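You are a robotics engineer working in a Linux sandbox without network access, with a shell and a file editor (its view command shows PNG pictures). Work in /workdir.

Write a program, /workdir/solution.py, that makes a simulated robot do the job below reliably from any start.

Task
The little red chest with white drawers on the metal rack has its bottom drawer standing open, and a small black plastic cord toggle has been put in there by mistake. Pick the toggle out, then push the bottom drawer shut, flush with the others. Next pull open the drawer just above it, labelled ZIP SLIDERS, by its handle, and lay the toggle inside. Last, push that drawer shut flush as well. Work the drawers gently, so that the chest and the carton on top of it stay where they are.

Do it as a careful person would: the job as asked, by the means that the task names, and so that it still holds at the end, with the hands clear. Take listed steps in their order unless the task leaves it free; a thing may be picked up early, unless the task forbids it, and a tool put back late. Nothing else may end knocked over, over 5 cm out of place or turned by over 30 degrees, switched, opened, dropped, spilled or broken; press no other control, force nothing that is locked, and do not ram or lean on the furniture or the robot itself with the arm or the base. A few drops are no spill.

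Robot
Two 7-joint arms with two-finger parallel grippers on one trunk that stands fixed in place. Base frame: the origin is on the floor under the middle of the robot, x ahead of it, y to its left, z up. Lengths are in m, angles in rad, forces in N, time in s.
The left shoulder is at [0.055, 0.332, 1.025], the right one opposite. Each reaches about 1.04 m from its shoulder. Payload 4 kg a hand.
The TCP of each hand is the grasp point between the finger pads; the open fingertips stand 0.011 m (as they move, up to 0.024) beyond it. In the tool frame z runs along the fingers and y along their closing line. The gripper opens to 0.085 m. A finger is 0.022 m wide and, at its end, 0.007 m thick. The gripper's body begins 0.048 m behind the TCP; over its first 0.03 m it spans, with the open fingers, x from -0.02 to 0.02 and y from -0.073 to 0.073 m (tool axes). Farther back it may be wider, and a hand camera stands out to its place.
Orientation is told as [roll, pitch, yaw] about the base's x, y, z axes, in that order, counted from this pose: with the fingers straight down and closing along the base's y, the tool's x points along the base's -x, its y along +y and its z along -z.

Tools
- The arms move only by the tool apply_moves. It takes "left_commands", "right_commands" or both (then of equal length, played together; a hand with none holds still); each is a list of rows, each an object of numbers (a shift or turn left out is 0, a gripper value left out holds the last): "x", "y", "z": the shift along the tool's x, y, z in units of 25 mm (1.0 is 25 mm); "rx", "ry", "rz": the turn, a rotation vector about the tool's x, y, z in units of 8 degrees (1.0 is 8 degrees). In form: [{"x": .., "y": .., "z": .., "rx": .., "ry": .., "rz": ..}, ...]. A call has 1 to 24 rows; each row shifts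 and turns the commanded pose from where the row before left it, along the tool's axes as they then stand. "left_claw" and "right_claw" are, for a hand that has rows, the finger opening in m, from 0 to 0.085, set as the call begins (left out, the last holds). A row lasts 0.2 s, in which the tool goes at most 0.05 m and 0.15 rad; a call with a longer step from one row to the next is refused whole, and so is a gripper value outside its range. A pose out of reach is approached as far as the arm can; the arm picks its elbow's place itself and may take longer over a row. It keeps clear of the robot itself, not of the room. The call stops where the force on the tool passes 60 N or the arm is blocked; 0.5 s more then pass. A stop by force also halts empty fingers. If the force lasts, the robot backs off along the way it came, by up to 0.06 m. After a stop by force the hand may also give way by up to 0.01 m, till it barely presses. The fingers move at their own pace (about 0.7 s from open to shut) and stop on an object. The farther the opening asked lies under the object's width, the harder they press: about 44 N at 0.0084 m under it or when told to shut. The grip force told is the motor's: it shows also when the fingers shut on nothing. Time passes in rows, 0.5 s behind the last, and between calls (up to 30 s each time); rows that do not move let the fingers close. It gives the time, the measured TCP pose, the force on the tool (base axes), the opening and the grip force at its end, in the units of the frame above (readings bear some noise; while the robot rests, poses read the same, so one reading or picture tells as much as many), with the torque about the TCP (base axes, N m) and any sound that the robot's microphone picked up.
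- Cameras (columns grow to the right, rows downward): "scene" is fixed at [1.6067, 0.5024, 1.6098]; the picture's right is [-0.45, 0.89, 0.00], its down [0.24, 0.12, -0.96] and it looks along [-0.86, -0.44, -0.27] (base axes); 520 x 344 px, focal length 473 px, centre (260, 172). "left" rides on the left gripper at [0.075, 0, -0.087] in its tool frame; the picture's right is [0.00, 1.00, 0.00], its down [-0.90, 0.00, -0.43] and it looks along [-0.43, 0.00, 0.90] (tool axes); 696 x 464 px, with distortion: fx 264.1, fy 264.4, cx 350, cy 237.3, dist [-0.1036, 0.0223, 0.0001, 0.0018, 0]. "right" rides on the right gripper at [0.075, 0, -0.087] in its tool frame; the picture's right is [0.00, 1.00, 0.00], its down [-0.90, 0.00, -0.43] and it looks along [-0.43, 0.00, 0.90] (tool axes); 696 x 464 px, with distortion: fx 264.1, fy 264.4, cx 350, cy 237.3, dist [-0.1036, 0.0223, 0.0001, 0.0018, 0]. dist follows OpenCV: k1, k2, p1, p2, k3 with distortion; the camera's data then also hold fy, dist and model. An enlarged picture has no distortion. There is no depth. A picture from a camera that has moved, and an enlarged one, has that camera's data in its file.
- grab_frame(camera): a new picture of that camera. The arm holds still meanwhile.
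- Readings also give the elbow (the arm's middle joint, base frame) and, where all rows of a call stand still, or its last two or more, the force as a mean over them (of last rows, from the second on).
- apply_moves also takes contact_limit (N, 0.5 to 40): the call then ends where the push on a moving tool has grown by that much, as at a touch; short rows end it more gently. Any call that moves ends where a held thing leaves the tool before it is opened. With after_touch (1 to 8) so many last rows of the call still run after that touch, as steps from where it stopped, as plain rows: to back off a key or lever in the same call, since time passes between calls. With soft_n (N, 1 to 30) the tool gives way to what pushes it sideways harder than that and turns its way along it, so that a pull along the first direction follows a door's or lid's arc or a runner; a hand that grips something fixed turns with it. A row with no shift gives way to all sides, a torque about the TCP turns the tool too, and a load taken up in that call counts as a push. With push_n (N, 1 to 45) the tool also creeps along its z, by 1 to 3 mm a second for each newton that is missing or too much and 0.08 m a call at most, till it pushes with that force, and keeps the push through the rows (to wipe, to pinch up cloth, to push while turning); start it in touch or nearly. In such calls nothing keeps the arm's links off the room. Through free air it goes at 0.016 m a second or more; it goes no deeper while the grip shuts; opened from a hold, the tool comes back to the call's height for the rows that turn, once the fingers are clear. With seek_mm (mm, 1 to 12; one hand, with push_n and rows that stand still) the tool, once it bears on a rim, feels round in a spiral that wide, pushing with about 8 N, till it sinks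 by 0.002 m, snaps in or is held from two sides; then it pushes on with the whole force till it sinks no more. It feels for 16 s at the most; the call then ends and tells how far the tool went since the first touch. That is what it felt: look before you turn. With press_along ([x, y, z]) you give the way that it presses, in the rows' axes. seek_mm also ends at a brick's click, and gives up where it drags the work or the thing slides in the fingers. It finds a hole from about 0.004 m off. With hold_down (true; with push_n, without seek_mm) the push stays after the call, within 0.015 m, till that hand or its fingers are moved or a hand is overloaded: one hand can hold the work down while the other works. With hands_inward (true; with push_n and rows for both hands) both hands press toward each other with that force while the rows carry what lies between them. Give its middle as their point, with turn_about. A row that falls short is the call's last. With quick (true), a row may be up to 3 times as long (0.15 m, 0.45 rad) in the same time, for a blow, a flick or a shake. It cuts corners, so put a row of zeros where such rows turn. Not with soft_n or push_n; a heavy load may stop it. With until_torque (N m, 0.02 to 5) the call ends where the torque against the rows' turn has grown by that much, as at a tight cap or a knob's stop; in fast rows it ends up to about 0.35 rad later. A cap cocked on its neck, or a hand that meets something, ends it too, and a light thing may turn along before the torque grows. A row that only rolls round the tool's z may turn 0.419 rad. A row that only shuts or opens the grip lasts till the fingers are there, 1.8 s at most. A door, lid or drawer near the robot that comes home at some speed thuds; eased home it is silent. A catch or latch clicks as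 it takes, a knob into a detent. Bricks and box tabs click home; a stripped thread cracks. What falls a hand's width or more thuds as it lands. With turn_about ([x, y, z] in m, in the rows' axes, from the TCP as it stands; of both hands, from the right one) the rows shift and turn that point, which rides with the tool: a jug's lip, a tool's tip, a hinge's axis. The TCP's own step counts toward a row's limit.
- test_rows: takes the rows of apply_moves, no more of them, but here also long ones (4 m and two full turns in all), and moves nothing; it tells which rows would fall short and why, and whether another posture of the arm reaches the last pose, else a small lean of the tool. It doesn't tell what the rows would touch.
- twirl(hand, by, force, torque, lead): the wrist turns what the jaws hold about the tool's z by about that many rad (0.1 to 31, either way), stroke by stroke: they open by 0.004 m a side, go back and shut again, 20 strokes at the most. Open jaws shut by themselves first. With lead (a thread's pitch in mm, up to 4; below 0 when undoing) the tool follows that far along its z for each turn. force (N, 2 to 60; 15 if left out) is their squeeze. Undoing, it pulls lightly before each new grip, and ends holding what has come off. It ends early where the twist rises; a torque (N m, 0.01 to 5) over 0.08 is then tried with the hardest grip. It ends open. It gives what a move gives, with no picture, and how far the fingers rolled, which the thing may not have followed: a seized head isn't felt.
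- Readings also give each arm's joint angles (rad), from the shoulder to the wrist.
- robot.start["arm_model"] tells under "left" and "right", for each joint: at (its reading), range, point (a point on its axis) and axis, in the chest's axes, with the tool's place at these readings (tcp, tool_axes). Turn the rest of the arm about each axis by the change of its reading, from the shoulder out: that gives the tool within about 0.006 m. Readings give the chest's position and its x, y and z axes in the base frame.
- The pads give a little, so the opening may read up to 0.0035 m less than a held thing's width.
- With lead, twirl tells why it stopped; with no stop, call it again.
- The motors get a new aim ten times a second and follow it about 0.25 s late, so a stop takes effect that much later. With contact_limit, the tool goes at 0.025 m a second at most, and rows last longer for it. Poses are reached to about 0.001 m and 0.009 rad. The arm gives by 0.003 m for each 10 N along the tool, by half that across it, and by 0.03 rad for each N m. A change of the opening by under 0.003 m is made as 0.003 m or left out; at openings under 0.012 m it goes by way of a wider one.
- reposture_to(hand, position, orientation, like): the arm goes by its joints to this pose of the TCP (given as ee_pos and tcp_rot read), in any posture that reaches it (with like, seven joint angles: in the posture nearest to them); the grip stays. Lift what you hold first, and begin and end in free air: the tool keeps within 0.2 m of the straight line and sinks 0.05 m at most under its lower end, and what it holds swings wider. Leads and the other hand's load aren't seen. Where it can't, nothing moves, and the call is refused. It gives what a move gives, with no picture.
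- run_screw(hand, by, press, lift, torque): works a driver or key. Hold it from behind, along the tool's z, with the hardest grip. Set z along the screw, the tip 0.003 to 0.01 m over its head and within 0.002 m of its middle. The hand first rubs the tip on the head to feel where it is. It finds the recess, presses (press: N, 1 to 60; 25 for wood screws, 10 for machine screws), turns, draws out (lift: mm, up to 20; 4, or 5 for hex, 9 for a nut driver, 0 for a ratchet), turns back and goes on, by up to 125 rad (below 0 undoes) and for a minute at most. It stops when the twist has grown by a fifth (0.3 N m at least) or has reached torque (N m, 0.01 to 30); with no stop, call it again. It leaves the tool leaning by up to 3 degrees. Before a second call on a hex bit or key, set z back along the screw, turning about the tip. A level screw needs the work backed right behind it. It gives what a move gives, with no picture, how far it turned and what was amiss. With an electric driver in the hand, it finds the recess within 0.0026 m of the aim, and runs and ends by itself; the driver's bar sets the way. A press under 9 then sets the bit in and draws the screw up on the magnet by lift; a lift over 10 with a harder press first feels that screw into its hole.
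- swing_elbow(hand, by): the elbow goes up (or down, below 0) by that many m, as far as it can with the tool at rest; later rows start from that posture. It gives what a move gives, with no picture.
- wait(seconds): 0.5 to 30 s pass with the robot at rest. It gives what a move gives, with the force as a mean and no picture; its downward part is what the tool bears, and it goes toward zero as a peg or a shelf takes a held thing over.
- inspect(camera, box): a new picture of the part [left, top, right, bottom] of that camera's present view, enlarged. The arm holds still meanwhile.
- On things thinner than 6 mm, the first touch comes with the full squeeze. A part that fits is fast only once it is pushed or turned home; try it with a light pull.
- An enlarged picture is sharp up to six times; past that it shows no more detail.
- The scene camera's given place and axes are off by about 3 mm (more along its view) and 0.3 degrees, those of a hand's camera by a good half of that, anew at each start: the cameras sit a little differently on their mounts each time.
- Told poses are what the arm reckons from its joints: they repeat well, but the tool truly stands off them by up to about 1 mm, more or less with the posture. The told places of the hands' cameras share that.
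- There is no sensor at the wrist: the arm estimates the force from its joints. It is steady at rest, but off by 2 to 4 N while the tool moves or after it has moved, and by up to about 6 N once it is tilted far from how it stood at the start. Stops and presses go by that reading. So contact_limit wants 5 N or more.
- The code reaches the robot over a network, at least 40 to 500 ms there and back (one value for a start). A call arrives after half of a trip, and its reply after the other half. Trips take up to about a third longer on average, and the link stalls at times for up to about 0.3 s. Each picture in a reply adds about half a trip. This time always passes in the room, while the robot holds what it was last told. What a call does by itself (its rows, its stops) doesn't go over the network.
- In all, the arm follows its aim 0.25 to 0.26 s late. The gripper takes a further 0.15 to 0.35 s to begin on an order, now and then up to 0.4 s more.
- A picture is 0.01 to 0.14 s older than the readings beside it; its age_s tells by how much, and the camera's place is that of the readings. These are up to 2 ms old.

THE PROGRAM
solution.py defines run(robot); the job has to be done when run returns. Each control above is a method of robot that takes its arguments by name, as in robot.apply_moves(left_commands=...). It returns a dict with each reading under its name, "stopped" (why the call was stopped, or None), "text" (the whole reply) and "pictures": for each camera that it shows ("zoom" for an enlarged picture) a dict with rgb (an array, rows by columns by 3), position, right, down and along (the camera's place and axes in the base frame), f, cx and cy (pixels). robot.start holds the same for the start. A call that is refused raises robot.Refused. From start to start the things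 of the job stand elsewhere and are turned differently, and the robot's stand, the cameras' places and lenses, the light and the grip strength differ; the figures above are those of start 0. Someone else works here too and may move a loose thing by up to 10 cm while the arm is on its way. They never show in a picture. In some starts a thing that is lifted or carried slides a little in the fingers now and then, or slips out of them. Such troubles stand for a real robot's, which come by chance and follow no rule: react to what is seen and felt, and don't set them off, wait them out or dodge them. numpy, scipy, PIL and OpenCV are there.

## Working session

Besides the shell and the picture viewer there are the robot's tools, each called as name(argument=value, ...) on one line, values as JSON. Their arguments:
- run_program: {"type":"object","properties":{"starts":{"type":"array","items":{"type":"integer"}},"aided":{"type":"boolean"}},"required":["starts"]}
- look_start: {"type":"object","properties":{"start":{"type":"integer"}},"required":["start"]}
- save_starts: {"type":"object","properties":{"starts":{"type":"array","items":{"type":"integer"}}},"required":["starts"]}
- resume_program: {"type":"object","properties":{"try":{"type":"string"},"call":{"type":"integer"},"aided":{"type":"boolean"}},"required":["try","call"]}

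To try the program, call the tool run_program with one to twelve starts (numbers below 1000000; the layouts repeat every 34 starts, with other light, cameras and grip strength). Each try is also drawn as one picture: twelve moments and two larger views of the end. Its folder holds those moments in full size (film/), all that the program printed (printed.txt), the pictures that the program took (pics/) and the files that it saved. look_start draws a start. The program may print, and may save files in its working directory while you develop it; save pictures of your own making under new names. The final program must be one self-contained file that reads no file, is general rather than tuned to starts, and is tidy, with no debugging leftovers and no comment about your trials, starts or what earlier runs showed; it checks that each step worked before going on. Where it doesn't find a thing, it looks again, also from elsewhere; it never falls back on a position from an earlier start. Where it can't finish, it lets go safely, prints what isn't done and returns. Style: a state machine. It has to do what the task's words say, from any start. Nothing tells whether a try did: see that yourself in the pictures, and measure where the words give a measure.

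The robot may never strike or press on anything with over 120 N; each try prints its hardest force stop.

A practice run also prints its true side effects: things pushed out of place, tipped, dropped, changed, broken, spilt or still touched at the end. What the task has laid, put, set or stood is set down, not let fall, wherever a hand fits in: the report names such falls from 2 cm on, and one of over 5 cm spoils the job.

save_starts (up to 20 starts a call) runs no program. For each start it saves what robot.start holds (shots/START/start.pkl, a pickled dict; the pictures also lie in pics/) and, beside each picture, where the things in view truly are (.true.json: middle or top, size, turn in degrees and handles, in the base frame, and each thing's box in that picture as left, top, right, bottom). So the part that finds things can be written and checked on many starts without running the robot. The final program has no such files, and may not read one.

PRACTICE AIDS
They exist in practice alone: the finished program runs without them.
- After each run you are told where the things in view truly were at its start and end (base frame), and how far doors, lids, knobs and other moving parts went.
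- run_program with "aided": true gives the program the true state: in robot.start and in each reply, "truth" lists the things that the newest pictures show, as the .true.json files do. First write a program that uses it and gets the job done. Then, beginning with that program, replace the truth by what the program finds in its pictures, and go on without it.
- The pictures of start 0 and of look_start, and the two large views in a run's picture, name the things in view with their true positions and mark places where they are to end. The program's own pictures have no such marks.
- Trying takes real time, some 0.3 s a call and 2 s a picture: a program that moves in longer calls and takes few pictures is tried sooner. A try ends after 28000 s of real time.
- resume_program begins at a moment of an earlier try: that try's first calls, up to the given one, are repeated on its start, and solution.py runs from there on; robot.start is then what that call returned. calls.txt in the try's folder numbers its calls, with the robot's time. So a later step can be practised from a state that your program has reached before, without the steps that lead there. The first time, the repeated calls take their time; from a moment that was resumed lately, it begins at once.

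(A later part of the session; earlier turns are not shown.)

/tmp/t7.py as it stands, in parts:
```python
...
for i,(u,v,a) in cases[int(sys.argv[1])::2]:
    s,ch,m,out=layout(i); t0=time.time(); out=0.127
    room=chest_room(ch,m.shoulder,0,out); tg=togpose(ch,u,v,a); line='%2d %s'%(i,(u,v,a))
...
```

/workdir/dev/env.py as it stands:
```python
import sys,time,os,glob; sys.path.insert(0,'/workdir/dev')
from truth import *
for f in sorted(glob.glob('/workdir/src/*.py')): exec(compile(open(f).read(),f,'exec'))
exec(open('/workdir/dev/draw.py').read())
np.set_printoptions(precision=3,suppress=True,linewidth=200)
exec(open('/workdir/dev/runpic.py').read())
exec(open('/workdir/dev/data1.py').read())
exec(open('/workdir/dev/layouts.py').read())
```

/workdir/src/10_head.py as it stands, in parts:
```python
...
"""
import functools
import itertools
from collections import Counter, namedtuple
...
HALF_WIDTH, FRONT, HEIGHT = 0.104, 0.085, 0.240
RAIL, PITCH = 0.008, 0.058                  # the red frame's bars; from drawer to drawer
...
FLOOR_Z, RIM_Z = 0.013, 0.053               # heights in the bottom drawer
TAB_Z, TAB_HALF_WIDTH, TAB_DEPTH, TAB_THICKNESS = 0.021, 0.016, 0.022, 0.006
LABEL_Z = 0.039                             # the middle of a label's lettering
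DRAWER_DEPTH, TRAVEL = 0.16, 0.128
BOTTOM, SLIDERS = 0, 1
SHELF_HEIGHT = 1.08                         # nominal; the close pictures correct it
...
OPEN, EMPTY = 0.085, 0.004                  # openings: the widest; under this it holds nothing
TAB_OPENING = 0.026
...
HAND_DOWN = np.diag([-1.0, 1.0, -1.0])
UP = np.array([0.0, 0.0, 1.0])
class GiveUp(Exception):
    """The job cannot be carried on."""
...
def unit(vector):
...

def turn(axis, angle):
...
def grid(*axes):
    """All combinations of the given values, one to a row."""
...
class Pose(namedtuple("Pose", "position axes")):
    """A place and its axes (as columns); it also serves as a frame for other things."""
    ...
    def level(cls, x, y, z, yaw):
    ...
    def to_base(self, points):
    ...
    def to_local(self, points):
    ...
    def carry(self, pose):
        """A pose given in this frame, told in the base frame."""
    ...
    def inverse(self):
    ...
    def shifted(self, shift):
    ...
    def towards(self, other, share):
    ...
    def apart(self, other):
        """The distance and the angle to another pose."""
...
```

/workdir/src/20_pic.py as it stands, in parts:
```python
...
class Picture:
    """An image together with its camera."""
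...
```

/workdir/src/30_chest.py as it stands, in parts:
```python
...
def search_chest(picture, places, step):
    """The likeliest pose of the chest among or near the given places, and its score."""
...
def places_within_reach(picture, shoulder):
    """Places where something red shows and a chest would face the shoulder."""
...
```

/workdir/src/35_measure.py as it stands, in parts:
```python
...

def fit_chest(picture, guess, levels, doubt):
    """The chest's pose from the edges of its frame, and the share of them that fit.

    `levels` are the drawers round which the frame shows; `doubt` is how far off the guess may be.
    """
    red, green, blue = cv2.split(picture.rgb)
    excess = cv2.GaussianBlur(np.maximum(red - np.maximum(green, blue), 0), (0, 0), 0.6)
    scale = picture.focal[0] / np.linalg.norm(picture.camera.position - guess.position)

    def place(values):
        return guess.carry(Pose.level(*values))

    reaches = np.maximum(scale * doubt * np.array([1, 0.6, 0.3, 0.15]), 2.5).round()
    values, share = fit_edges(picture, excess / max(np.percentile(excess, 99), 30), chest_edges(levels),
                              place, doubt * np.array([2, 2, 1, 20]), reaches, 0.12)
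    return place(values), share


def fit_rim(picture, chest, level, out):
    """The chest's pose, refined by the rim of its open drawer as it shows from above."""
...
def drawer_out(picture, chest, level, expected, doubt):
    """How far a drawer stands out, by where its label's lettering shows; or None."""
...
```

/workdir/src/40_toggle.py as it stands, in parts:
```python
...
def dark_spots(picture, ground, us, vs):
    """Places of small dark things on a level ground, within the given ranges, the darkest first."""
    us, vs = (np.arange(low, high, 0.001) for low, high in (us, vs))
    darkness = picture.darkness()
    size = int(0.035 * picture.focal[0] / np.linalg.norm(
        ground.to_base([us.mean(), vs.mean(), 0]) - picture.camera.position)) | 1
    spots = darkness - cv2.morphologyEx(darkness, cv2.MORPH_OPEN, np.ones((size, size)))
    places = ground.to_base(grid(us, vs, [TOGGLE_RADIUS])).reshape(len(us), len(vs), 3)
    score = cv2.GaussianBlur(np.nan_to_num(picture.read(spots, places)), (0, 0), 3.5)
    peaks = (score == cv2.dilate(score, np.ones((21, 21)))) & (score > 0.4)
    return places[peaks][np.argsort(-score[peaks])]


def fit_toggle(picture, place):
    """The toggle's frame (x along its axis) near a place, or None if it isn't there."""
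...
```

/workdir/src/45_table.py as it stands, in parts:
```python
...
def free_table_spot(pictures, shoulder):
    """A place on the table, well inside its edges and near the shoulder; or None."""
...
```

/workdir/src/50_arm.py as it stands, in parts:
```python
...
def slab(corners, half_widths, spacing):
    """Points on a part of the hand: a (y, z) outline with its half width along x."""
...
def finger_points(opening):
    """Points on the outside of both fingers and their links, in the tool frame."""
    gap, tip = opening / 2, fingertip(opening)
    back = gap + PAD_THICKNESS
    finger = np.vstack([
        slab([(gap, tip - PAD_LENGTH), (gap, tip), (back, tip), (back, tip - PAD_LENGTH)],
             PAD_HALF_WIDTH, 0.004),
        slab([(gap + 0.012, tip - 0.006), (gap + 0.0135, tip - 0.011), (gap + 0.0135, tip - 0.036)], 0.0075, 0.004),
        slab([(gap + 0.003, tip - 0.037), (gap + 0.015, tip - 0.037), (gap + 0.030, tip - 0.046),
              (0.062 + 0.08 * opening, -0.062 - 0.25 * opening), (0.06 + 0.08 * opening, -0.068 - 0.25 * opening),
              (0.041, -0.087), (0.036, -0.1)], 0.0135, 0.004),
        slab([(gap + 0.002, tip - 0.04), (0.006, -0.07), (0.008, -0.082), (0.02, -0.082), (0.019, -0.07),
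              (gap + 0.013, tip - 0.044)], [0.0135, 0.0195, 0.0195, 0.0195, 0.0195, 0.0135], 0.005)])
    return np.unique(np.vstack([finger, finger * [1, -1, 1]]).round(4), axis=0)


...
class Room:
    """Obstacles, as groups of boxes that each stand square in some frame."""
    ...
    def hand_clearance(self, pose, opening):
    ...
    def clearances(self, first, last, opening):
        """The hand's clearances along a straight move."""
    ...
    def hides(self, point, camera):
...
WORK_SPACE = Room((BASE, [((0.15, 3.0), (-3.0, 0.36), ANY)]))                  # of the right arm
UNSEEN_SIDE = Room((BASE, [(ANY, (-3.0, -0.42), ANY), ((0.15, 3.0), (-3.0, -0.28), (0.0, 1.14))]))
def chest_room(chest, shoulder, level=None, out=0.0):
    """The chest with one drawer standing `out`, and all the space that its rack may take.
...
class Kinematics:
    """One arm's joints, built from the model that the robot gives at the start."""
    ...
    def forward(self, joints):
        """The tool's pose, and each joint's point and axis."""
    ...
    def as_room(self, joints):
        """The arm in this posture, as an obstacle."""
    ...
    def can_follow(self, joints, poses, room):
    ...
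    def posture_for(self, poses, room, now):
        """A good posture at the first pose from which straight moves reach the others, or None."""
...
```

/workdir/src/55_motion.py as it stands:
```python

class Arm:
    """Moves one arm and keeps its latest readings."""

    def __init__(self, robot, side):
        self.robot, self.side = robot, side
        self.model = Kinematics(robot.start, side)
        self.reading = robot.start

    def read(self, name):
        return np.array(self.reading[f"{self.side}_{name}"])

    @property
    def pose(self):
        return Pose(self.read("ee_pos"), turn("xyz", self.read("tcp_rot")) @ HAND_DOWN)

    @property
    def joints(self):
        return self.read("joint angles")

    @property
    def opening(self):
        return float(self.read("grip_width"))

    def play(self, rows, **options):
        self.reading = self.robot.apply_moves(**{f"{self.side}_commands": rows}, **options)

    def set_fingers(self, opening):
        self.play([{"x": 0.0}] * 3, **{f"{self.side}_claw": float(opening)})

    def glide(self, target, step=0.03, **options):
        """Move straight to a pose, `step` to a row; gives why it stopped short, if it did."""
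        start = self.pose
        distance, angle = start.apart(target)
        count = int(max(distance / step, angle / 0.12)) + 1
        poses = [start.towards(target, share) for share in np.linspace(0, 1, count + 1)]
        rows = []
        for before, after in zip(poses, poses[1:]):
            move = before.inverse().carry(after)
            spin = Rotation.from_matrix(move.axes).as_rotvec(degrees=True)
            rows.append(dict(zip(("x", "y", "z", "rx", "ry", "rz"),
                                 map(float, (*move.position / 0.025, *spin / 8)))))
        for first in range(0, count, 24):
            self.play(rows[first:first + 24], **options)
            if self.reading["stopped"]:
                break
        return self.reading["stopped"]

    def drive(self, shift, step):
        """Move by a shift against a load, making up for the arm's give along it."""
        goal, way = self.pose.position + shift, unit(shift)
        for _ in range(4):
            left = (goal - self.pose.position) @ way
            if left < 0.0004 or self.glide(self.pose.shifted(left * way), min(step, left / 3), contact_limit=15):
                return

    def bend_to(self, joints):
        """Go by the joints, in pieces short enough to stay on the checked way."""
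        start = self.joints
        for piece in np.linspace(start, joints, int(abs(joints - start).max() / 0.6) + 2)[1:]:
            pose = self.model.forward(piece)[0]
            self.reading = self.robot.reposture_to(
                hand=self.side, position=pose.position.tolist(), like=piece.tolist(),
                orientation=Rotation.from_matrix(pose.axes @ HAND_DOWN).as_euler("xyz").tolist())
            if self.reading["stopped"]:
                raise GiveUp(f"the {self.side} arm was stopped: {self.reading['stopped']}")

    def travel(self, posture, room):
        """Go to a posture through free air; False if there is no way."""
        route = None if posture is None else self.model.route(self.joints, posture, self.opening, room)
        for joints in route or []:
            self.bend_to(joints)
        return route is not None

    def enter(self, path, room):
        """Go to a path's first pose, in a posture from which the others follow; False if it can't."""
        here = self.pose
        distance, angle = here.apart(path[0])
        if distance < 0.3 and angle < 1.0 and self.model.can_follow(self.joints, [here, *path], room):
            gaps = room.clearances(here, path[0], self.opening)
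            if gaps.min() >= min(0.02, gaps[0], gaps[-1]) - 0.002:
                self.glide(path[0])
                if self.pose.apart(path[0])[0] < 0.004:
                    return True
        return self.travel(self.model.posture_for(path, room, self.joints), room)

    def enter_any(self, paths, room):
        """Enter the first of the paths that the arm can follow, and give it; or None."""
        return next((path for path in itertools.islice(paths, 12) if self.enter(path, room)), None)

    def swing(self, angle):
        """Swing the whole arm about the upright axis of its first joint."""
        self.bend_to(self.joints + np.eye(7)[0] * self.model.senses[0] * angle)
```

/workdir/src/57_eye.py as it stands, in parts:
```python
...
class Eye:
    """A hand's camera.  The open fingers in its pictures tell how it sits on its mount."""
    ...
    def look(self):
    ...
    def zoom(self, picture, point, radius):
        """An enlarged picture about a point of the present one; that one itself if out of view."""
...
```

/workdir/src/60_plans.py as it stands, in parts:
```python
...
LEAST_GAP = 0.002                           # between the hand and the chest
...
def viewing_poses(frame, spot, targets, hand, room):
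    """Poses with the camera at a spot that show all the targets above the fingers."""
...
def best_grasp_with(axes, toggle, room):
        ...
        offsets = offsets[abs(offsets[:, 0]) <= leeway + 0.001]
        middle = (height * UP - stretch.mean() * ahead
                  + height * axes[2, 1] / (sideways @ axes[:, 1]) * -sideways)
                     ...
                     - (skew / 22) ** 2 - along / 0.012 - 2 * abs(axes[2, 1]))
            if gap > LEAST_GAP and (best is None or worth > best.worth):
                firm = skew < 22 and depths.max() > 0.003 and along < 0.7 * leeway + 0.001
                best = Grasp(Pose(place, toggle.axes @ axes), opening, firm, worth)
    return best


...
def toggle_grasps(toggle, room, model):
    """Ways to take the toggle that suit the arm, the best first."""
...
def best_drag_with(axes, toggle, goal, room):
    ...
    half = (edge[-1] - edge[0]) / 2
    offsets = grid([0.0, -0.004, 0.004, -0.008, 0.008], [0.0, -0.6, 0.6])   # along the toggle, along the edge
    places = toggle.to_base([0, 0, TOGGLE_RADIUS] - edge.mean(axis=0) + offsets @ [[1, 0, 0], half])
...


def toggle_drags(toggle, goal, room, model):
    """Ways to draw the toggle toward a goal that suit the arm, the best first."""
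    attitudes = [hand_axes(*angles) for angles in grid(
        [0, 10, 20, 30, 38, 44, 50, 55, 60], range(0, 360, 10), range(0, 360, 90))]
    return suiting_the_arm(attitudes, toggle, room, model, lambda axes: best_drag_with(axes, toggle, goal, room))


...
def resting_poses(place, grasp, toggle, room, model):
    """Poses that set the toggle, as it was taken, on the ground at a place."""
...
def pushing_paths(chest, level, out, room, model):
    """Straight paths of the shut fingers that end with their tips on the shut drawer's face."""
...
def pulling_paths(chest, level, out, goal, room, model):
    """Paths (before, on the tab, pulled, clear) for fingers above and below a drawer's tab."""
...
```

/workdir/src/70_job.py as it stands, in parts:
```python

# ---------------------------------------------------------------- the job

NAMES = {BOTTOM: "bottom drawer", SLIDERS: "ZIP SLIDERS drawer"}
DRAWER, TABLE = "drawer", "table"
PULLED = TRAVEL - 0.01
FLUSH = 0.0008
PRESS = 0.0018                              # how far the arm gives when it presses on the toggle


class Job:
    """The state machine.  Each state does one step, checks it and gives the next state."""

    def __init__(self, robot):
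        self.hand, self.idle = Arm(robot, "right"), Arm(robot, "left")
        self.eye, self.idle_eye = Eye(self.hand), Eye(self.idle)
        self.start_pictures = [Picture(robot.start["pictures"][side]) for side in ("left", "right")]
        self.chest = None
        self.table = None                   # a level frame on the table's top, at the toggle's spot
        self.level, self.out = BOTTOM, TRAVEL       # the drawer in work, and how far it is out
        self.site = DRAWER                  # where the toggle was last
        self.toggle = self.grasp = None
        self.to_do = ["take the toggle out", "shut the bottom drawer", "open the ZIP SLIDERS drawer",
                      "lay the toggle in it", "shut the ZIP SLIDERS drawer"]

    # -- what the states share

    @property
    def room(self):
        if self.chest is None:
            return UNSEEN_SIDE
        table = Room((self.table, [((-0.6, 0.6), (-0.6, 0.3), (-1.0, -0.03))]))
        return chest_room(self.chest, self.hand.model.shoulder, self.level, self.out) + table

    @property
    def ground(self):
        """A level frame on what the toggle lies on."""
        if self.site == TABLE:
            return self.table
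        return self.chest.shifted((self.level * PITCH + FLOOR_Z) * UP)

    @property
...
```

View /tmp/a.png

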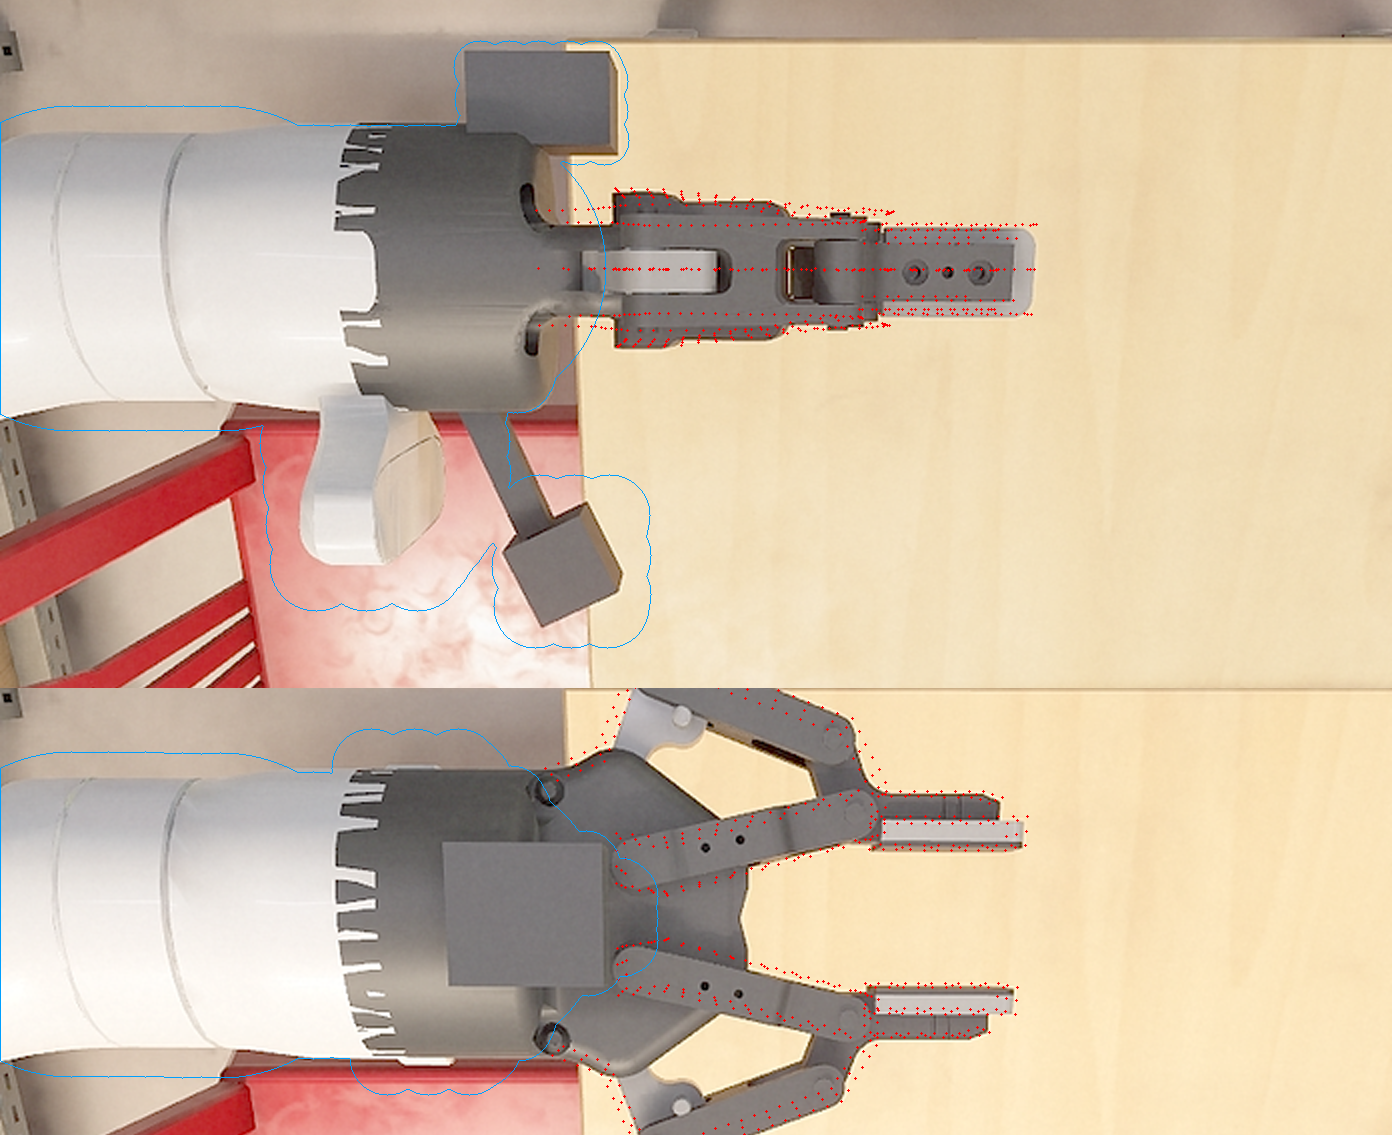

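```bash
cd /workdir && python - <<'EOF'
p='src/50_arm.py'; s=open(p).read()
s=s.replace("0.0195, 0.0135], 0.005)])","0.0195, 0.0135], 0.005),\n        slab([(0.0, -0.048), (0.02, -0.05), (0.041, -0.08)], 0.0135, 0.008)])")
open(p,'w').write(s)
EOF
sed -e 's/^cases=.*/cases=[(i,TOG[i]) for i in (1,8,21,28,31)]+[(i,(u,86,a)) for i,u in ((28,0),(21,-12),(2,12),(8,0),(5,0)) for a in (0,30,60,90,135)]+[(2,(-78,86,0)),(8,(78,86,0)),(8,(84,90,90)),(2,(84,90,90)),(2,(-84,90,90))]/' -e 's/; out=0.127//' /tmp/t7.py > /tmp/t7b.py
(python /tmp/t7b.py 0 > /tmp/o0 & python /tmp/t7b.py 1 > /tmp/o1; wait); sort -n /tmp/o0 /tmp/o1
```

```text
 1 (19, 87, 45) | 1 drag t50 az-5 xz0.8 gap 4.7 [-14.  43.] | 0 pinch 7.0 3s
 2 (-78, 86, 0) | 6 drag t55 az-10 xz0.0 gap 5.9 [28. -1.] | 2 drag t50 az0 xz0.8 gap 3.2 [29. 35.] | 0 pinch 15.2 9s
 2 (-84, 90, 90) | NO DRAG 0 1s
 2 (12, 86, 0) | NO DRAG 4 3s
 2 (12, 86, 135) | 0 drag t50 az5 xz0.8 gap 2.5 [-9. 44.] | 0 pinch 8.8 3s
 2 (12, 86, 30) | 1 drag t50 az-10 xz0.8 gap 2.5 [-9. 44.] | 0 pinch 11.5 3s
 2 (12, 86, 60) | 1 drag t50 az-10 xz0.8 gap 4.4 [-9. 44.] | 0 pinch 13.6 3s
 2 (12, 86, 90) | 0 drag t50 az-0 xz0.8 gap 4.9 [-9. 44.] | 0 pinch 14.7 3s
 2 (84, 90, 90) | NO DRAG 0 1s
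 5 (0, 86, 0) | 0 drag t55 az-40 xz0.8 gap 2.5 [-0.  8.] | 0 drag t50 az-0 xz0.8 gap 4.9 [-0. 45.] | 0 pinch 15.3 6s
 5 (0, 86, 135) | 0 drag t50 az5 xz0.8 gap 2.5 [-0. 45.] | 0 pinch 9.6 3s
 5 (0, 86, 30) | 0 drag t55 az-40 xz0.8 gap 3.1 [-3.  8.] | 0 drag t50 az-0 xz0.8 gap 6.1 [ 2. 45.] | 0 pinch 8.7 6s
 5 (0, 86, 60) | 0 drag t50 az-0 xz0.8 gap 4.0 [-0. 45.] | 0 pinch 14.7 3s
 5 (0, 86, 90) | 0 drag t50 az-0 xz0.8 gap 4.9 [-0. 45.] | 0 pinch 14.7 3s
 8 (-59, 97, 175) | 0 drag t38 az5 xz-0.6 gap 5.9 [35. 28.] | 0 pinch 10.2 4s
 8 (0, 86, 0) | 0 drag t55 az40 xz0.8 gap 2.5 [0. 8.] | 0 drag t50 az10 xz0.8 gap 4.1 [ 0. 45.] | 0 pinch 9.3 5s
 8 (0, 86, 135) | 0 drag t50 az5 xz0.8 gap 2.5 [ 0. 45.] | 0 pinch 9.7 3s
 8 (0, 86, 30) | 0 drag t55 az40 xz0.8 gap 2.5 [0. 8.] | 0 drag t50 az10 xz0.8 gap 5.2 [ 0. 45.] | 0 pinch 8.3 4s
 8 (0, 86, 60) | 0 drag t50 az10 xz0.8 gap 3.3 [ 0. 45.] | 0 pinch 6.6 3s
 8 (0, 86, 90) | 0 drag t50 az10 xz0.8 gap 4.1 [ 0. 45.] | 0 pinch 15.1 2s
 8 (78, 86, 0) | 0 drag t60 az50 xz-0.0 gap 3.8 [-36.  27.] | 0 pinch 8.0 3s
 8 (84, 90, 90) | NO DRAG 0 1s
21 (-12, 86, 0) | 0 drag t50 az30 xz0.8 gap 2.7 [ 9. 44.] | 0 pinch 15.3 3s
21 (-12, 86, 135) | 0 drag t50 az25 xz0.8 gap 4.7 [ 9. 44.] | 0 pinch 10.2 3s
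21 (-12, 86, 30) | 3 drag t55 az30 xz0.8 gap 3.3 [8. 3.] | 0 drag t50 az-0 xz0.8 gap 3.7 [ 4. 45.] | 0 pinch 14.8 6s
21 (-12, 86, 60) | 0 drag t50 az-0 xz0.8 gap 4.0 [ 9. 44.] | 0 pinch 11.6 3s
21 (-12, 86, 90) | 0 drag t50 az-0 xz0.8 gap 4.9 [ 9. 44.] | 0 pinch 14.7 4s
21 (-7, 92, 24) | 0 drag t50 az-6 xz0.8 gap 5.2 [ 6. 45.] | 0 pinch 15.3 3s
28 (0, 86, 0) | 1 drag t55 az40 xz0.8 gap 2.5 [0. 8.] | 0 drag t50 az0 xz0.8 gap 4.9 [ 0. 45.] | 0 pinch 15.3 4s
28 (0, 86, 135) | 0 drag t50 az5 xz0.8 gap 2.5 [ 0. 45.] | 0 pinch 10.8 3s
28 (0, 86, 30) | 0 drag t55 az40 xz0.8 gap 2.5 [0. 8.] | 0 drag t50 az-0 xz0.8 gap 4.9 [ 0. 45.] | 0 pinch 8.3 4s
28 (0, 86, 60) | 0 drag t50 az-0 xz0.8 gap 4.0 [ 0. 45.] | 0 pinch 10.6 2s
28 (0, 86, 90) | 0 drag t50 az-0 xz0.8 gap 4.9 [ 0. 45.] | 0 pinch 14.7 3s
28 (0, 88, 27) | 0 drag t50 az-3 xz0.8 gap 2.7 [ 0. 45.] | 0 pinch 14.9 2s
31 (-72, 91, 106) | 0 drag t38 az-14 xz-0.6 gap 5.6 [36. 27.] | 0 pinch 6.2 4s
```

```bash
cd /workdir && python - <<'EOF'
p='src/60_plans.py'; s=open(p).read()
s=s.replace("[0.0, -0.6, 0.6])   # along","[0.0, -0.4, 0.4, -0.8, 0.8])   # along")
s=s.replace("[0, 10, 20, 30, 38, 44, 50, 55, 60]","[0, 10, 20, 30, 38, 44, 48, 52, 56, 60]")
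s=s.replace("firm = skew < 22 and depths.max() > 0.003 and along < 0.7 * leeway + 0.001","firm = gap > 0.0032 and depths.max() > 0.003 and along < 0.7 * leeway + 0.001")
s=s.replace('''            if gap > LEAST_GAP and (best is None or worth > best.worth):
                firm = gap > 0.0032 and depths.max() > 0.003 and along < 0.7 * leeway + 0.001
''','''            if gap > LEAST_GAP and (best is None or worth > best.worth):
                firm = gap > 0.0032 and depths.max() > 0.003 and along < 0.7 * leeway + 0.001
''')
open(p,'w').write(s)

p='src/35_measure.py'; s=open(p).read()
s=s.replace('''def fit_chest(picture, guess, levels, doubt):
    """The chest's pose from the edges of its frame, and the share of them that fit.

    `levels` are the drawers round which the frame shows; `doubt` is how far off the guess may be.
''','''def fit_chest(picture, guess, levels, doubt, yaw_doubt):
    """The chest's pose from the edges of its frame, and the share of them that fit.

    `levels` are the drawers round which the frame shows; the doubts tell how far off the guess may be.
''').replace("place, doubt * np.array([2, 2, 1, 20]), reaches, 0.12)","place, np.array([2 * doubt, 2 * doubt, doubt, yaw_doubt]), reaches, 0.12)")
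open(p,'w').write(s)

open('src/55_motion.py','w').write('''

class Arm:
    """Moves one arm and keeps its latest readings."""

    def __init__(self, robot, side):
        self.robot, self.side = robot, side
        self.model = Kinematics(robot.start, side)
        self.reading = robot.start

    def read(self, name):
        return np.array(self.reading[f"{self.side}_{name}"])

    @property
    def pose(self):
        return Pose(self.read("ee_pos"), turn("xyz", self.read("tcp_rot")) @ HAND_DOWN)

    @property
    def joints(self):
        return self.read("joint angles")

    @property
    def opening(self):
        return float(self.read("grip_width"))

    @property
    def lost_load(self):
        """Whether the last move ended only because something slipped from the fingers."""
        return "left the tool" in str(self.reading["stopped"])

    def play(self, rows, **options):
        self.reading = self.robot.apply_moves(**{f"{self.side}_commands": rows}, **options)

    def set_fingers(self, opening):
        self.play([{"x": 0.0}] * 3, **{f"{self.side}_claw": float(opening)})

    def rows_to(self, target, step):
        start = self.pose
        distance, angle = start.apart(target)
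        poses = [start.towards(target, share)
                 for share in np.linspace(0, 1, int(max(distance / step, angle / 0.12)) + 2)]
        rows = []
        for before, after in zip(poses, poses[1:]):
            move = before.inverse().carry(after)
            spin = Rotation.from_matrix(move.axes).as_rotvec(degrees=True)
            rows.append(dict(zip(("x", "y", "z", "rx", "ry", "rz"),
                                 map(float, (*move.position / 0.025, *spin / 8)))))
        return rows

    def glide(self, target, step=0.03, **options):
        """Move straight to a pose, `step` to a row; False if the arm met something on the way."""
        for _ in range(2):
            rows = self.rows_to(target, step)
            for first in range(0, len(rows), 24):
                self.play(rows[first:first + 24], **options)
                if self.reading["stopped"]:
                    break
            if not self.lost_load:
                break
        return not self.reading["stopped"]

    def drive(self, shift, step):
        """Move by a shift against a load, making up for the arm's give along it."""
        goal, way = self.pose.position + shift, unit(shift)
        for _ in range(4):
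            left = (goal - self.pose.position) @ way
            if left < 0.0004 or not self.glide(self.pose.shifted(left * way), min(step, left / 3), contact_limit=15):
                return

    def press_down(self, most):
        """Sink a millimetre at a time until the arm gives a little: a press of a few newtons."""
        top = self.pose.position[2]
        for sunk in np.arange(0.001, most, 0.001):
            self.glide(self.pose.shifted(-0.001 * UP))
            if self.pose.position[2] - (top - sunk) > 0.0012:
                return

    def bend_to(self, joints):
        """Go by the joints, in pieces short enough to stay on the checked way; False if refused."""
        start = self.joints
        for piece in np.linspace(start, joints, int(abs(joints - start).max() / 0.6) + 2)[1:]:
            pose = self.model.forward(piece)[0]
            try:
                self.reading = self.robot.reposture_to(
                    hand=self.side, position=pose.position.tolist(), like=piece.tolist(),
                    orientation=Rotation.from_matrix(pose.axes @ HAND_DOWN).as_euler("xyz").tolist())
            except self.robot.Refused:
                return False
            if self.lost_load:
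                return self.bend_to(joints)
            if self.reading["stopped"]:
                raise GiveUp(f"the {self.side} arm was stopped ({self.reading['stopped']})")
        return True

    def travel(self, posture, room):
        """Go to a posture through free air; False if there is no way."""
        route = None if posture is None else self.model.route(self.joints, posture, self.opening, room)
        return route is not None and all(self.bend_to(joints) for joints in route)

    def enter(self, path, room):
        """Go to a path's first pose, in a posture from which the others follow; False if it can't."""
        here = self.pose
        distance, angle = here.apart(path[0])
        if distance < 0.3 and angle < 1.0 and self.model.can_follow(self.joints, [here, *path], room):
            gaps = room.clearances(here, path[0], self.opening)
            if gaps.min() >= min(0.02, gaps[0], gaps[-1]) - 0.002:
                self.glide(path[0])
                if self.pose.apart(path[0])[0] < 0.006:
                    return True
        return self.travel(self.model.posture_for(path, room, self.joints), room)

    def enter_any(self, paths, room):
        """Enter the first of the paths that the arm can follow, and give it; or None."""
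        return next((path for path in itertools.islice(paths, 12) if self.enter(path, room)), None)

    def swing(self, angle):
        """Swing the whole arm about the upright axis of its first joint."""
        self.bend_to(self.joints + np.eye(7)[0] * self.model.senses[0] * angle)
''')

open('src/70_job.py','w').write('''

# ---------------------------------------------------------------- the job

NAMES = {BOTTOM: "bottom drawer", SLIDERS: "ZIP SLIDERS drawer"}
DRAWER, TABLE = "drawer", "table"
PULLED = TRAVEL - 0.01
FLUSH = 0.0008


class Job:
    """The state machine.  Each state does one step, checks it and gives the next state."""

    def __init__(self, robot):
        self.hand, self.idle = Arm(robot, "right"), Arm(robot, "left")
        self.eye, self.idle_eye = Eye(self.hand), Eye(self.idle)
        self.start_pictures = [Picture(robot.start["pictures"][side]) for side in ("left", "right")]
        self.chest = None
        self.table = None                   # a level frame on the table's top, at the toggle's spot
        self.level, self.out = BOTTOM, TRAVEL       # the drawer in work, and how far it is out
        self.site = DRAWER                  # where the toggle was last
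        self.toggle = None                  # its frame when it was last seen
        self.plan = self.path = None        # the grasp or drag in work, and its way down
        self.tried = []                     # the poses of earlier plans
        self.grasp = None                   # how the toggle is held
        self.to_do = ["take the toggle out", "shut the bottom drawer", "open the ZIP SLIDERS drawer",
                      "lay the toggle in it", "shut the ZIP SLIDERS drawer"]

    # -- what the states share

    @property
    def room(self):
        if self.chest is None:
            return UNSEEN_SIDE
        table = Room((self.table, [((-0.6, 0.6), (-0.6, 0.3), (-1.0, -0.03))]))
        return chest_room(self.chest, self.hand.model.shoulder, self.level, self.out) + table

    @property
    def ground(self):
        """A level frame on the present site, in the middle of the part that is within reach."""
        if self.site == TABLE:
            return self.table
        return self.chest.carry(Pose.level(0.0, FRONT + self.out / 2, self.level * PITCH + FLOOR_Z, 0.0))

    @property
    def holding(self):
        return self.grasp is not None and self.hand.opening > EMPTY

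    def done(self, step):
        self.to_do = [other for other in self.to_do if other != step]

    def views(self, frame, spots, targets):
        """Pictures of the targets from one spot after another, as far as the arm gets there."""
        for spot in spots:
            if self.hand.enter_any(viewing_poses(frame, spot, targets, self.hand, self.room), self.room):
                yield self.eye.look()

    def measure_drawer(self, doubt):
        """Look where the chest now stands and how far the drawer in work is out."""
        face, height = FRONT + self.out, self.level * PITCH + LABEL_Z
        targets = [(-0.06, face, height - 0.02), (0.06, face, height - 0.02),
                   (-0.09, FRONT, 0.17), (0.09, FRONT, 0.17)]
        spots = [(u, face + v, height + z) for u, v, z in (
            (-0.07, 0.2, 0.14), (-0.14, 0.2, 0.13), (0.03, 0.2, 0.14), (-0.1, 0.27, 0.17), (0.1, 0.22, 0.14))]
        levels = range(self.level + 1, 4)
        for picture in self.views(self.chest, spots, targets):
            chest, _ = fit_chest(picture, self.chest, levels, 0.012, 0.2)
            if chest.apart(self.chest)[1] < 0.045:      # the front tells the yaw no better than this
                chest = Pose(chest.to_base((0, FRONT, 0)) - FRONT * self.chest.axes[:, 1], self.chest.axes)
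            chest, share = fit_chest(picture, chest, levels, 0.002, 0.0001)
            if share < 0.65:
                continue
            self.chest = chest
            label = self.eye.zoom(picture, chest.to_base((0, face, height)), 0.035 + doubt)
            out = drawer_out(label, chest, self.level, self.out, doubt)
            if out is None:
                out = drawer_out(picture, chest, self.level, TRAVEL / 2, TRAVEL / 2 + 0.003)
            if out is not None:
                self.out = out
                return
        raise GiveUp(f"cannot see how far the {NAMES[self.level]} is out")

    def spot_toggle(self):
        """Look for the toggle at the present site, from several sides; True if it is found."""
        if self.site == TABLE:
            us = vs = (-0.2, 0.2)
            targets = grid([-0.1, 0.1], [-0.1, 0.1], [0.0])
            spots = [(0.0, 0.08, 0.3), (0.0, 0.16, 0.32), (0.12, 0.14, 0.36), (-0.1, 0.2, 0.4)]
        else:
            face = self.out / 2
            us, vs = (-0.088, 0.089), (face - DRAWER_DEPTH, face - 0.007)
            targets = grid([-0.085, 0.085], [-face, face - 0.01], [0.0])
            spots = [(-0.02, face, 0.2), (-0.05, face + 0.03, 0.22), (0.03, face + 0.07, 0.15),
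                     (-0.06, face + 0.07, 0.15), (0.05, face - 0.03, 0.2), (-0.06, face - 0.03, 0.2)]
        for picture in self.views(self.ground, spots, targets):
            if self.site == DRAWER:
                self.chest = fit_rim(picture, self.chest, self.level, self.out)
            places = [place for place in dark_spots(picture, self.ground, us, vs)
                      if not self.room.hides(place + 0.004 * UP, picture.camera.position)]
            for place in places[:4]:
                self.toggle = fit_toggle(self.eye.zoom(picture, place, 0.045), place)
                if self.toggle is not None:
                    return True
        return False

    def ways_down(self, pose, opening):
        return ways_down(pose, opening, self.room, self.hand.model, 0.11 if self.site == TABLE else 0.05)

    def rise(self, path):
        """Leave the ground for free air, backward along a way down."""
        far, near, _ = path
        self.hand.glide(near, step=0.005)
        self.hand.glide(far, step=0.012)

    def touch_table(self, pose):
        """Sink past a pose until the hand touches the table; gives how much higher that was."""
        self.hand.glide(pose.shifted(0.025 * UP), step=0.012)
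        if self.hand.glide(pose.shifted(-0.03 * UP), step=0.002, contact_limit=8):
            raise GiveUp("the table was not felt where it showed")
        return self.hand.pose.position[2] - pose.position[2]

    def plans(self):
        """Firm grasps of the toggle first, then drags to where there is more room, then other grasps."""
        grasps = toggle_grasps(self.toggle, self.room, self.hand.model)
        yield from [grasp for grasp in grasps if grasp.firm][:20]
        if self.site == DRAWER:
            yield from toggle_drags(self.toggle, self.ground.position, self.room, self.hand.model)[:30]
        yield from [grasp for grasp in grasps if not grasp.firm][:20]

    def set_down(self):
        """Carry the toggle to the present site and let go of it there, unless it slips on the way."""
        opening = self.grasp.opening
        poses = resting_poses(self.ground.position, self.grasp, self.toggle, self.room, self.hand.model)
        path = self.hand.enter_any((path for pose in poses for path in self.ways_down(pose, opening)[:2]), self.room)
        if path is None:
            raise GiveUp(f"the arm finds no way to the {self.site}")
        if self.holding:
            _, near, pose = path
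            if self.site == TABLE:
                self.table = self.table.shifted(self.touch_table(pose) * UP)
            elif self.hand.glide(near, step=0.005, contact_limit=10):
                self.hand.glide(pose.shifted(0.0015 * UP), step=0.002, contact_limit=7)
            self.hand.set_fingers(opening)
            self.rise([step.shifted(max(self.hand.pose.position[2] - pose.position[2], 0.0) * UP)
                       if self.site == TABLE else step for step in path])
        self.grasp = None

    # -- the states

    def find_table(self):
        pictures, shoulder = self.start_pictures, self.hand.model.shoulder
        spot = free_table_spot(pictures, shoulder)
        for angle in (0.3, -0.6, -0.3):
            if spot is None:
                self.idle.swing(angle)
                pictures.append(self.idle_eye.look())
                spot = free_table_spot(pictures, shoulder)
        if spot is None:
            raise GiveUp("no free place for the toggle was found")
        away = spot - shoulder
        self.table = Pose.level(*spot, np.arctan2(away[1], away[0]) + np.pi / 2)
        return self.make_room

    def make_room(self):
        model = self.idle.model
        aside = Pose(model.shoulder + (0.1, 0.31, 0.2), turn("z", 1.25) @ HAND_DOWN)
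        posture = model.posture_for([aside], WORK_SPACE, self.idle.joints)
        self.idle.travel(posture, self.hand.model.as_room(self.hand.joints))
        self.hand.model.body += model.as_room(self.idle.joints)
        self.hand.swing(0.55)
        return self.find_chest

    def find_chest(self):
        shoulder = self.hand.model.shoulder
        for x, y, bearing in ((0.39, 0.2, -85), (0.45, 0.22, -55), (0.42, 0.17, -120), (0.3, 0.2, -20)):
            frame = Pose.level(shoulder[0] + x, shoulder[1] + y, SHELF_HEIGHT, np.radians(bearing + 90))
            for picture in self.views(frame, [(0.0, 0.0, 0.26)], grid([-0.3, 0.3], [-0.4], [0.02, 0.28])):
                places = places_within_reach(picture, shoulder)
                if len(places):
                    guess, _ = search_chest(picture, places, 0.02)
                    front = self.eye.zoom(picture, guess.to_base((0, FRONT, HEIGHT / 2)), 0.17)
                    chest, share = fit_chest(front, guess, range(1, 4), 0.015, 0.3)
                    if share > 0.6:
                        self.chest = chest
                        return self.look_at_chest
        raise GiveUp("the red chest was not found")

    def look_at_chest(self):
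        self.measure_drawer(0.015)
        return self.find_toggle

    def find_toggle(self):
        self.hand.set_fingers(OPEN)
        for self.site in (self.site, TABLE if self.site == DRAWER else DRAWER):
            if self.spot_toggle():
                break
        else:
            raise GiveUp("the toggle is neither in the open drawer nor on the table")
        if (self.level, self.site) == (BOTTOM, TABLE):
            self.done("take the toggle out")
            return self.shut_drawer
        if (self.level, self.site) == (SLIDERS, DRAWER):
            self.done("lay the toggle in it")
            return self.shut_drawer
        return self.reach_for_toggle

    def reach_for_toggle(self):
        for plan in self.plans():
            if any(np.all(np.less(plan.pose.apart(pose), (0.006, 0.25))) for pose in self.tried):
                continue
            paths = self.ways_down(plan.pose, plan.opening)[:3]
            if paths and abs(self.hand.opening - plan.opening) > 0.0015:
                self.hand.set_fingers(plan.opening)
            self.plan, self.path = plan, self.hand.enter_any(paths, self.room)
            if self.path:
                self.tried.append(plan.pose)
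                if self.hand.glide(self.path[1], step=0.005, contact_limit=10):
                    return self.drag_toggle if isinstance(plan, Drag) else self.take_toggle
                self.hand.glide(self.path[0], step=0.012)
                return self.look_at_chest
        raise GiveUp("the fingers cannot get at the toggle")

    def drag_toggle(self):
        """Draw the toggle from a place too tight for the open fingers toward the drawer's middle."""
        start, end = self.plan.pose, self.plan.pose.shifted(self.plan.stroke)
        if self.hand.glide(start.shifted(0.0015 * UP), step=0.003, contact_limit=7):
            self.hand.press_down(0.0065)
            self.hand.drive(self.plan.stroke, step=0.002)
            self.hand.glide(self.hand.pose.shifted(0.003 * UP), step=0.001)
            self.path = next((path for path in self.ways_down(end, 0.0)
                              if self.hand.model.can_follow(self.hand.joints, path[::-1], self.room)), self.path)
        self.rise(self.path)
        return self.look_at_chest

    def take_toggle(self):
        pose = self.plan.pose
        if self.site == TABLE:
            lift = (self.touch_table(pose) + 0.002) * UP
            pose, self.toggle = pose.shifted(lift), self.toggle.shifted(lift)
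            self.path = [step.shifted(lift) for step in self.path]
        if self.hand.glide(pose, step=0.003, contact_limit=7):
            self.hand.set_fingers(0.0)
            self.grasp = self.plan._replace(pose=self.hand.pose)
        self.rise(self.path)
        if self.holding:
            return self.lay_toggle
        self.grasp = None
        return self.find_toggle

    def lay_toggle(self):
        """Lay the toggle on the table, or in the ZIP SLIDERS drawer once that is open."""
        self.site = TABLE if self.level == BOTTOM else DRAWER
        self.set_down()
        return self.find_toggle

    def shut_drawer(self):
        self.hand.set_fingers(0.0)
        self.measure_drawer(0.012)
        outward = self.chest.axes[:, 1]
        when_shut = chest_room(self.chest, self.hand.model.shoulder, self.level)
        path = self.hand.enter_any(pushing_paths(self.chest, self.level, self.out, when_shut, self.hand.model),
                                   self.room)
        if path is None:
            raise GiveUp(f"the arm finds no way to push the {NAMES[self.level]}")
        touch = path[1].shifted(self.out * outward)     # where the fingertips meet the drawer
        for _ in range(6):
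            gap = self.out
            if gap < FLUSH:
                break
            stroke = gap - 0.005 if gap > 0.009 else gap + 0.0007
            if not self.hand.enter([touch.shifted(0.025 * outward), touch.shifted(-stroke * outward)], self.room):
                raise GiveUp(f"the arm finds no way to push the {NAMES[self.level]}")
            self.hand.glide(touch.shifted(0.003 * outward), step=0.005)
            self.hand.drive(((touch.position - self.hand.pose.position) @ outward - stroke) * outward,
                            step=0.005 if stroke > 0.01 else 0.001)
            moved = (self.hand.pose.position - touch.position) @ outward
            touch, self.out = touch.shifted(moved * outward), max(gap + moved, 0.0)
            self.hand.glide(touch.shifted(0.04 * outward), step=0.015)
            self.measure_drawer(0.008)
            if 0.6 * gap < self.out < 0.002:
                break
        if self.out > 0.002:
            raise GiveUp(f"the {NAMES[self.level]} stays {1000 * self.out:.0f} mm open")
        self.done(f"shut the {NAMES[self.level]}")
        if self.level == SLIDERS:
            return None
        self.level, self.out = SLIDERS, 0.0
        return self.open_drawer

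    def open_drawer(self):
        self.hand.set_fingers(TAB_OPENING)
        paths = pulling_paths(self.chest, self.level, self.out, PULLED, self.room, self.hand.model)
        path = self.hand.enter_any(paths, self.room)
        if path is None:
            raise GiveUp("the arm finds no way to the handle")
        before, grip, pulled, _ = path
        if self.hand.glide(grip, step=0.005, contact_limit=10):
            self.hand.set_fingers(0.0)
            if 0.002 < self.hand.opening < TAB_THICKNESS + 0.003:
                self.hand.drive(pulled.position - grip.position, step=0.005)
                self.out += (self.hand.pose.position - grip.position) @ self.chest.axes[:, 1]
            self.hand.set_fingers(TAB_OPENING)
        self.hand.glide(self.hand.pose.shifted(before.position - grip.position), step=0.012)
        self.measure_drawer(0.012)
        if self.out < PULLED - 0.012:
            return self.open_drawer
        self.done("open the ZIP SLIDERS drawer")
        return self.find_toggle

    def let_go(self):
        """After giving up: set the toggle down, if it is held, wherever the arm can."""
        for self.site in (TABLE, DRAWER):
            if self.holding:
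                with contextlib.suppress(GiveUp, self.hand.robot.Refused):
                    self.set_down()


def run(robot):
    job = Job(robot)
    state, visits = job.find_table, Counter()
    try:
        while state is not None:
            visits[state.__name__] += 1
            if visits[state.__name__] > 20:
                raise GiveUp(f"no headway in the step {state.__name__}")
            state = state()
        print("Done: the toggle lies in the ZIP SLIDERS drawer, and both drawers are shut.")
    except (GiveUp, robot.Refused) as reason:
        job.let_go()
        print(f"Stopped: {reason}. Not done: {'; '.join(job.to_do)}.")
''')
p='src/10_head.py'; s=open(p).read(); s=s.replace("import functools\n","import contextlib\nimport functools\n"); open(p,'w').write(s)
p='src/40_toggle.py'; s=open(p).read()
s=s.replace("within the given ranges, the darkest first.","within the given ranges, the nearest to its origin first.")
s=s.replace("    return places[peaks][np.argsort(-score[peaks])]","    return sorted(places[peaks], key=lambda place: np.linalg.norm(place - ground.position))")
open(p,'w').write(s)
EOF
cat > dev/debug.py <<'EOF'


# ======== practice only
import time as _time, traceback as _tb, pickle as _pk
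_run=run
def run(robot):
    np.set_printoptions(precision=4,suppress=True,linewidth=200)
    G=globals(); S={'T':{}, 'calls':0,'job':None}; LOG=open('log.txt','w'); NOTES=[]
    def say(*a): print(*a,file=LOG,flush=True)
    def note(*a): say(*a); NOTES.append(' '.join(map(str,a)).strip())
    def upd(r):
        for t in r.get('truth') or []: S['T'][t['name']]=t
    upd(robot.start)
    def tchest():
        d=S['T'].get('zip ends drawer')
        if d is None: return None
        ax=unit(d['axis']); c=np.array(d['centre'])-ax*(d['now']+0.006); c[2]=1.08
        return Pose(c,np.c_[[ax[1],-ax[0],0],ax,UP])
    mm=lambda v:np.round(1000*np.asarray(v,float),1).tolist()
    class R:
        Refused=robot.Refused; start=robot.start
        def __getattr__(s,n):
            def f(**k):
                try: r=getattr(robot,n)(**k)
                except robot.Refused as e:
                    S['calls']+=1; note('    REFUSED#%d'%S['calls'],n,e); say(k,S['job'].hand.joints); raise
                S['calls']+=1; upd(r)
                if r.get('stopped'): (say if k.get('contact_limit')==8 and 'force' in r['stopped'] else note)('    stop#%d'%S['calls'],str(r['stopped'])[-70:],r.get('right_ft_force'))
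                for l in r['text'].splitlines():
                    if 'heard' in l: note('    #%d'%S['calls'],l[:80])
                return r
            return f
    def wrap(o,name,after):
        f=G[name] if o is None else getattr(o,name)
        def g(*a,**k):
            r=f(*a,**k); after(r,*a,**k); return r
        g.__name__=name
        if o is None: G[name]=g
        else: setattr(o,name,g)
    seq=[]
    def state(name):
        f=getattr(Job,name)
        def g(self):
            S['job']=self; seq.append(STATES[name])
            say('%s #%d t=%.0f'%(name,S['calls'],self.hand.reading['t']))
            return f(self)
        g.__name__=name; setattr(Job,name,g)
    for n in STATES: state(n)
    def cerr(c):
        t=tchest()
        if t is None: return 'at %s yaw %.2f'%(mm(c.position),np.degrees(c.yaw))
        return 'err %s yaw %.2f'%(mm(t.to_local(c.to_base((0,FRONT,0)))-(0,FRONT,0)),np.degrees(t.inverse().carry(c).yaw))
    wrap(None,'search_chest',lambda r,*a:say('  search %.2f'%r[1],cerr(r[0])))
    wrap(None,'fit_chest',lambda r,p,g,l,d,y:d!=0.012 and (note if r[1]<0.8 else say)('  chest share %.2f'%r[1],cerr(r[0])))
    wrap(None,'fit_rim',lambda r,p,c,l,o:note('  no rim #%d'%S['calls']) if r is c else say('  rim',cerr(r)))
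    def dout(r,p,c,l,e,d):
        t=S['T'].get(['zip teeth drawer','zip sliders drawer'][l],{}).get('now')
        (note if r is None or d>0.02 else say)('  out',None if r is None else mm(r),'expected',mm(e),'true',t,'' if d<0.02 else 'wide')
    wrap(None,'drawer_out',dout)
    def tog(r,p,place):
        j=S['job']; t=S['T'].get('cord toggle')
        if r is None: say('  toggle none #%d at'%S['calls'],mm(j.ground.to_local(place)),'true',t and mm(j.ground.to_local(t['centre'])))
        else: say('  toggle #%d'%S['calls'],j.site,mm(j.ground.to_local(r.position)[:2]),'%.0f'%(np.degrees(r.yaw-j.ground.yaw)%180),*(('err',mm(j.ground.axes.T@(r.position-t['centre'])),'%.0f'%((np.degrees(r.yaw)-t['yaw'])%180-90),'tilt',t['tilt']) if t else ()))
    wrap(None,'fit_toggle',tog)
    def grasp(r,j):
        g=j.plan; z=j.ground.axes.T@g.pose.axes[:,2]
        say('  plan tilt %.0f az %.0f xz %.1f yz %.1f open %.3f gap %.1f'%(np.degrees(np.arccos(-z[2])),np.degrees(np.arctan2(z[0],-z[1])),*g.pose.axes[2,:2],g.opening,1000*j.room.hand_clearance(g.pose,g.opening)),*(('stroke',mm(g.stroke@j.ground.axes)[:2]) if hasattr(g,'stroke') else ('firm',g.firm)),'eye',mm(j.eye.shift))
    wrap(Job,'reach_for_toggle',grasp)
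    wrap(Arm,'drive',lambda r,a,sh,step:say('  drive',mm(np.linalg.norm(sh)),'F',a.read('ft_force').round(1)))
    wrap(Arm,'press_down',lambda r,a,m:say('  pressed to',mm(a.pose.position-S['job'].plan.pose.position),'F',a.read('ft_force').round(1),'#%d'%S['calls']))
    wrap(Job,'touch_table',lambda r,j,p:say('  touch',r and mm(r),'table z %.4f'%j.table.position[2]))
    wrap(Arm,'set_fingers',lambda r,a,o:o==0 and a.opening>0.001 and say('  shut to',mm(a.opening)))
    def gl(r,a,t,*x,**k):
        d,an=a.pose.apart(t)
        if r and (d>0.002 or an>0.03): (note if d>0.007 or an>0.05 else say)('    short#%d'%S['calls'],mm(a.pose.position-t.position),round(an,3),a.joints.round(2))
    wrap(Arm,'glide',gl)
    try: _run(R())
    finally:
        print(''.join(seq),'cpu %.0f'%_time.process_time(),'; '.join(NOTES)[:500]); LOG.close()
STATES={'find_table':'','make_room':'','find_chest':'','look_at_chest':'c','find_toggle':'f','reach_for_toggle':'r','take_toggle':'T','drag_toggle':'D','lay_toggle':'L','shut_drawer':'S','open_drawer':'O'}
EOF
dev/build.sh dev/debug.py
```

```text
(no output)
```

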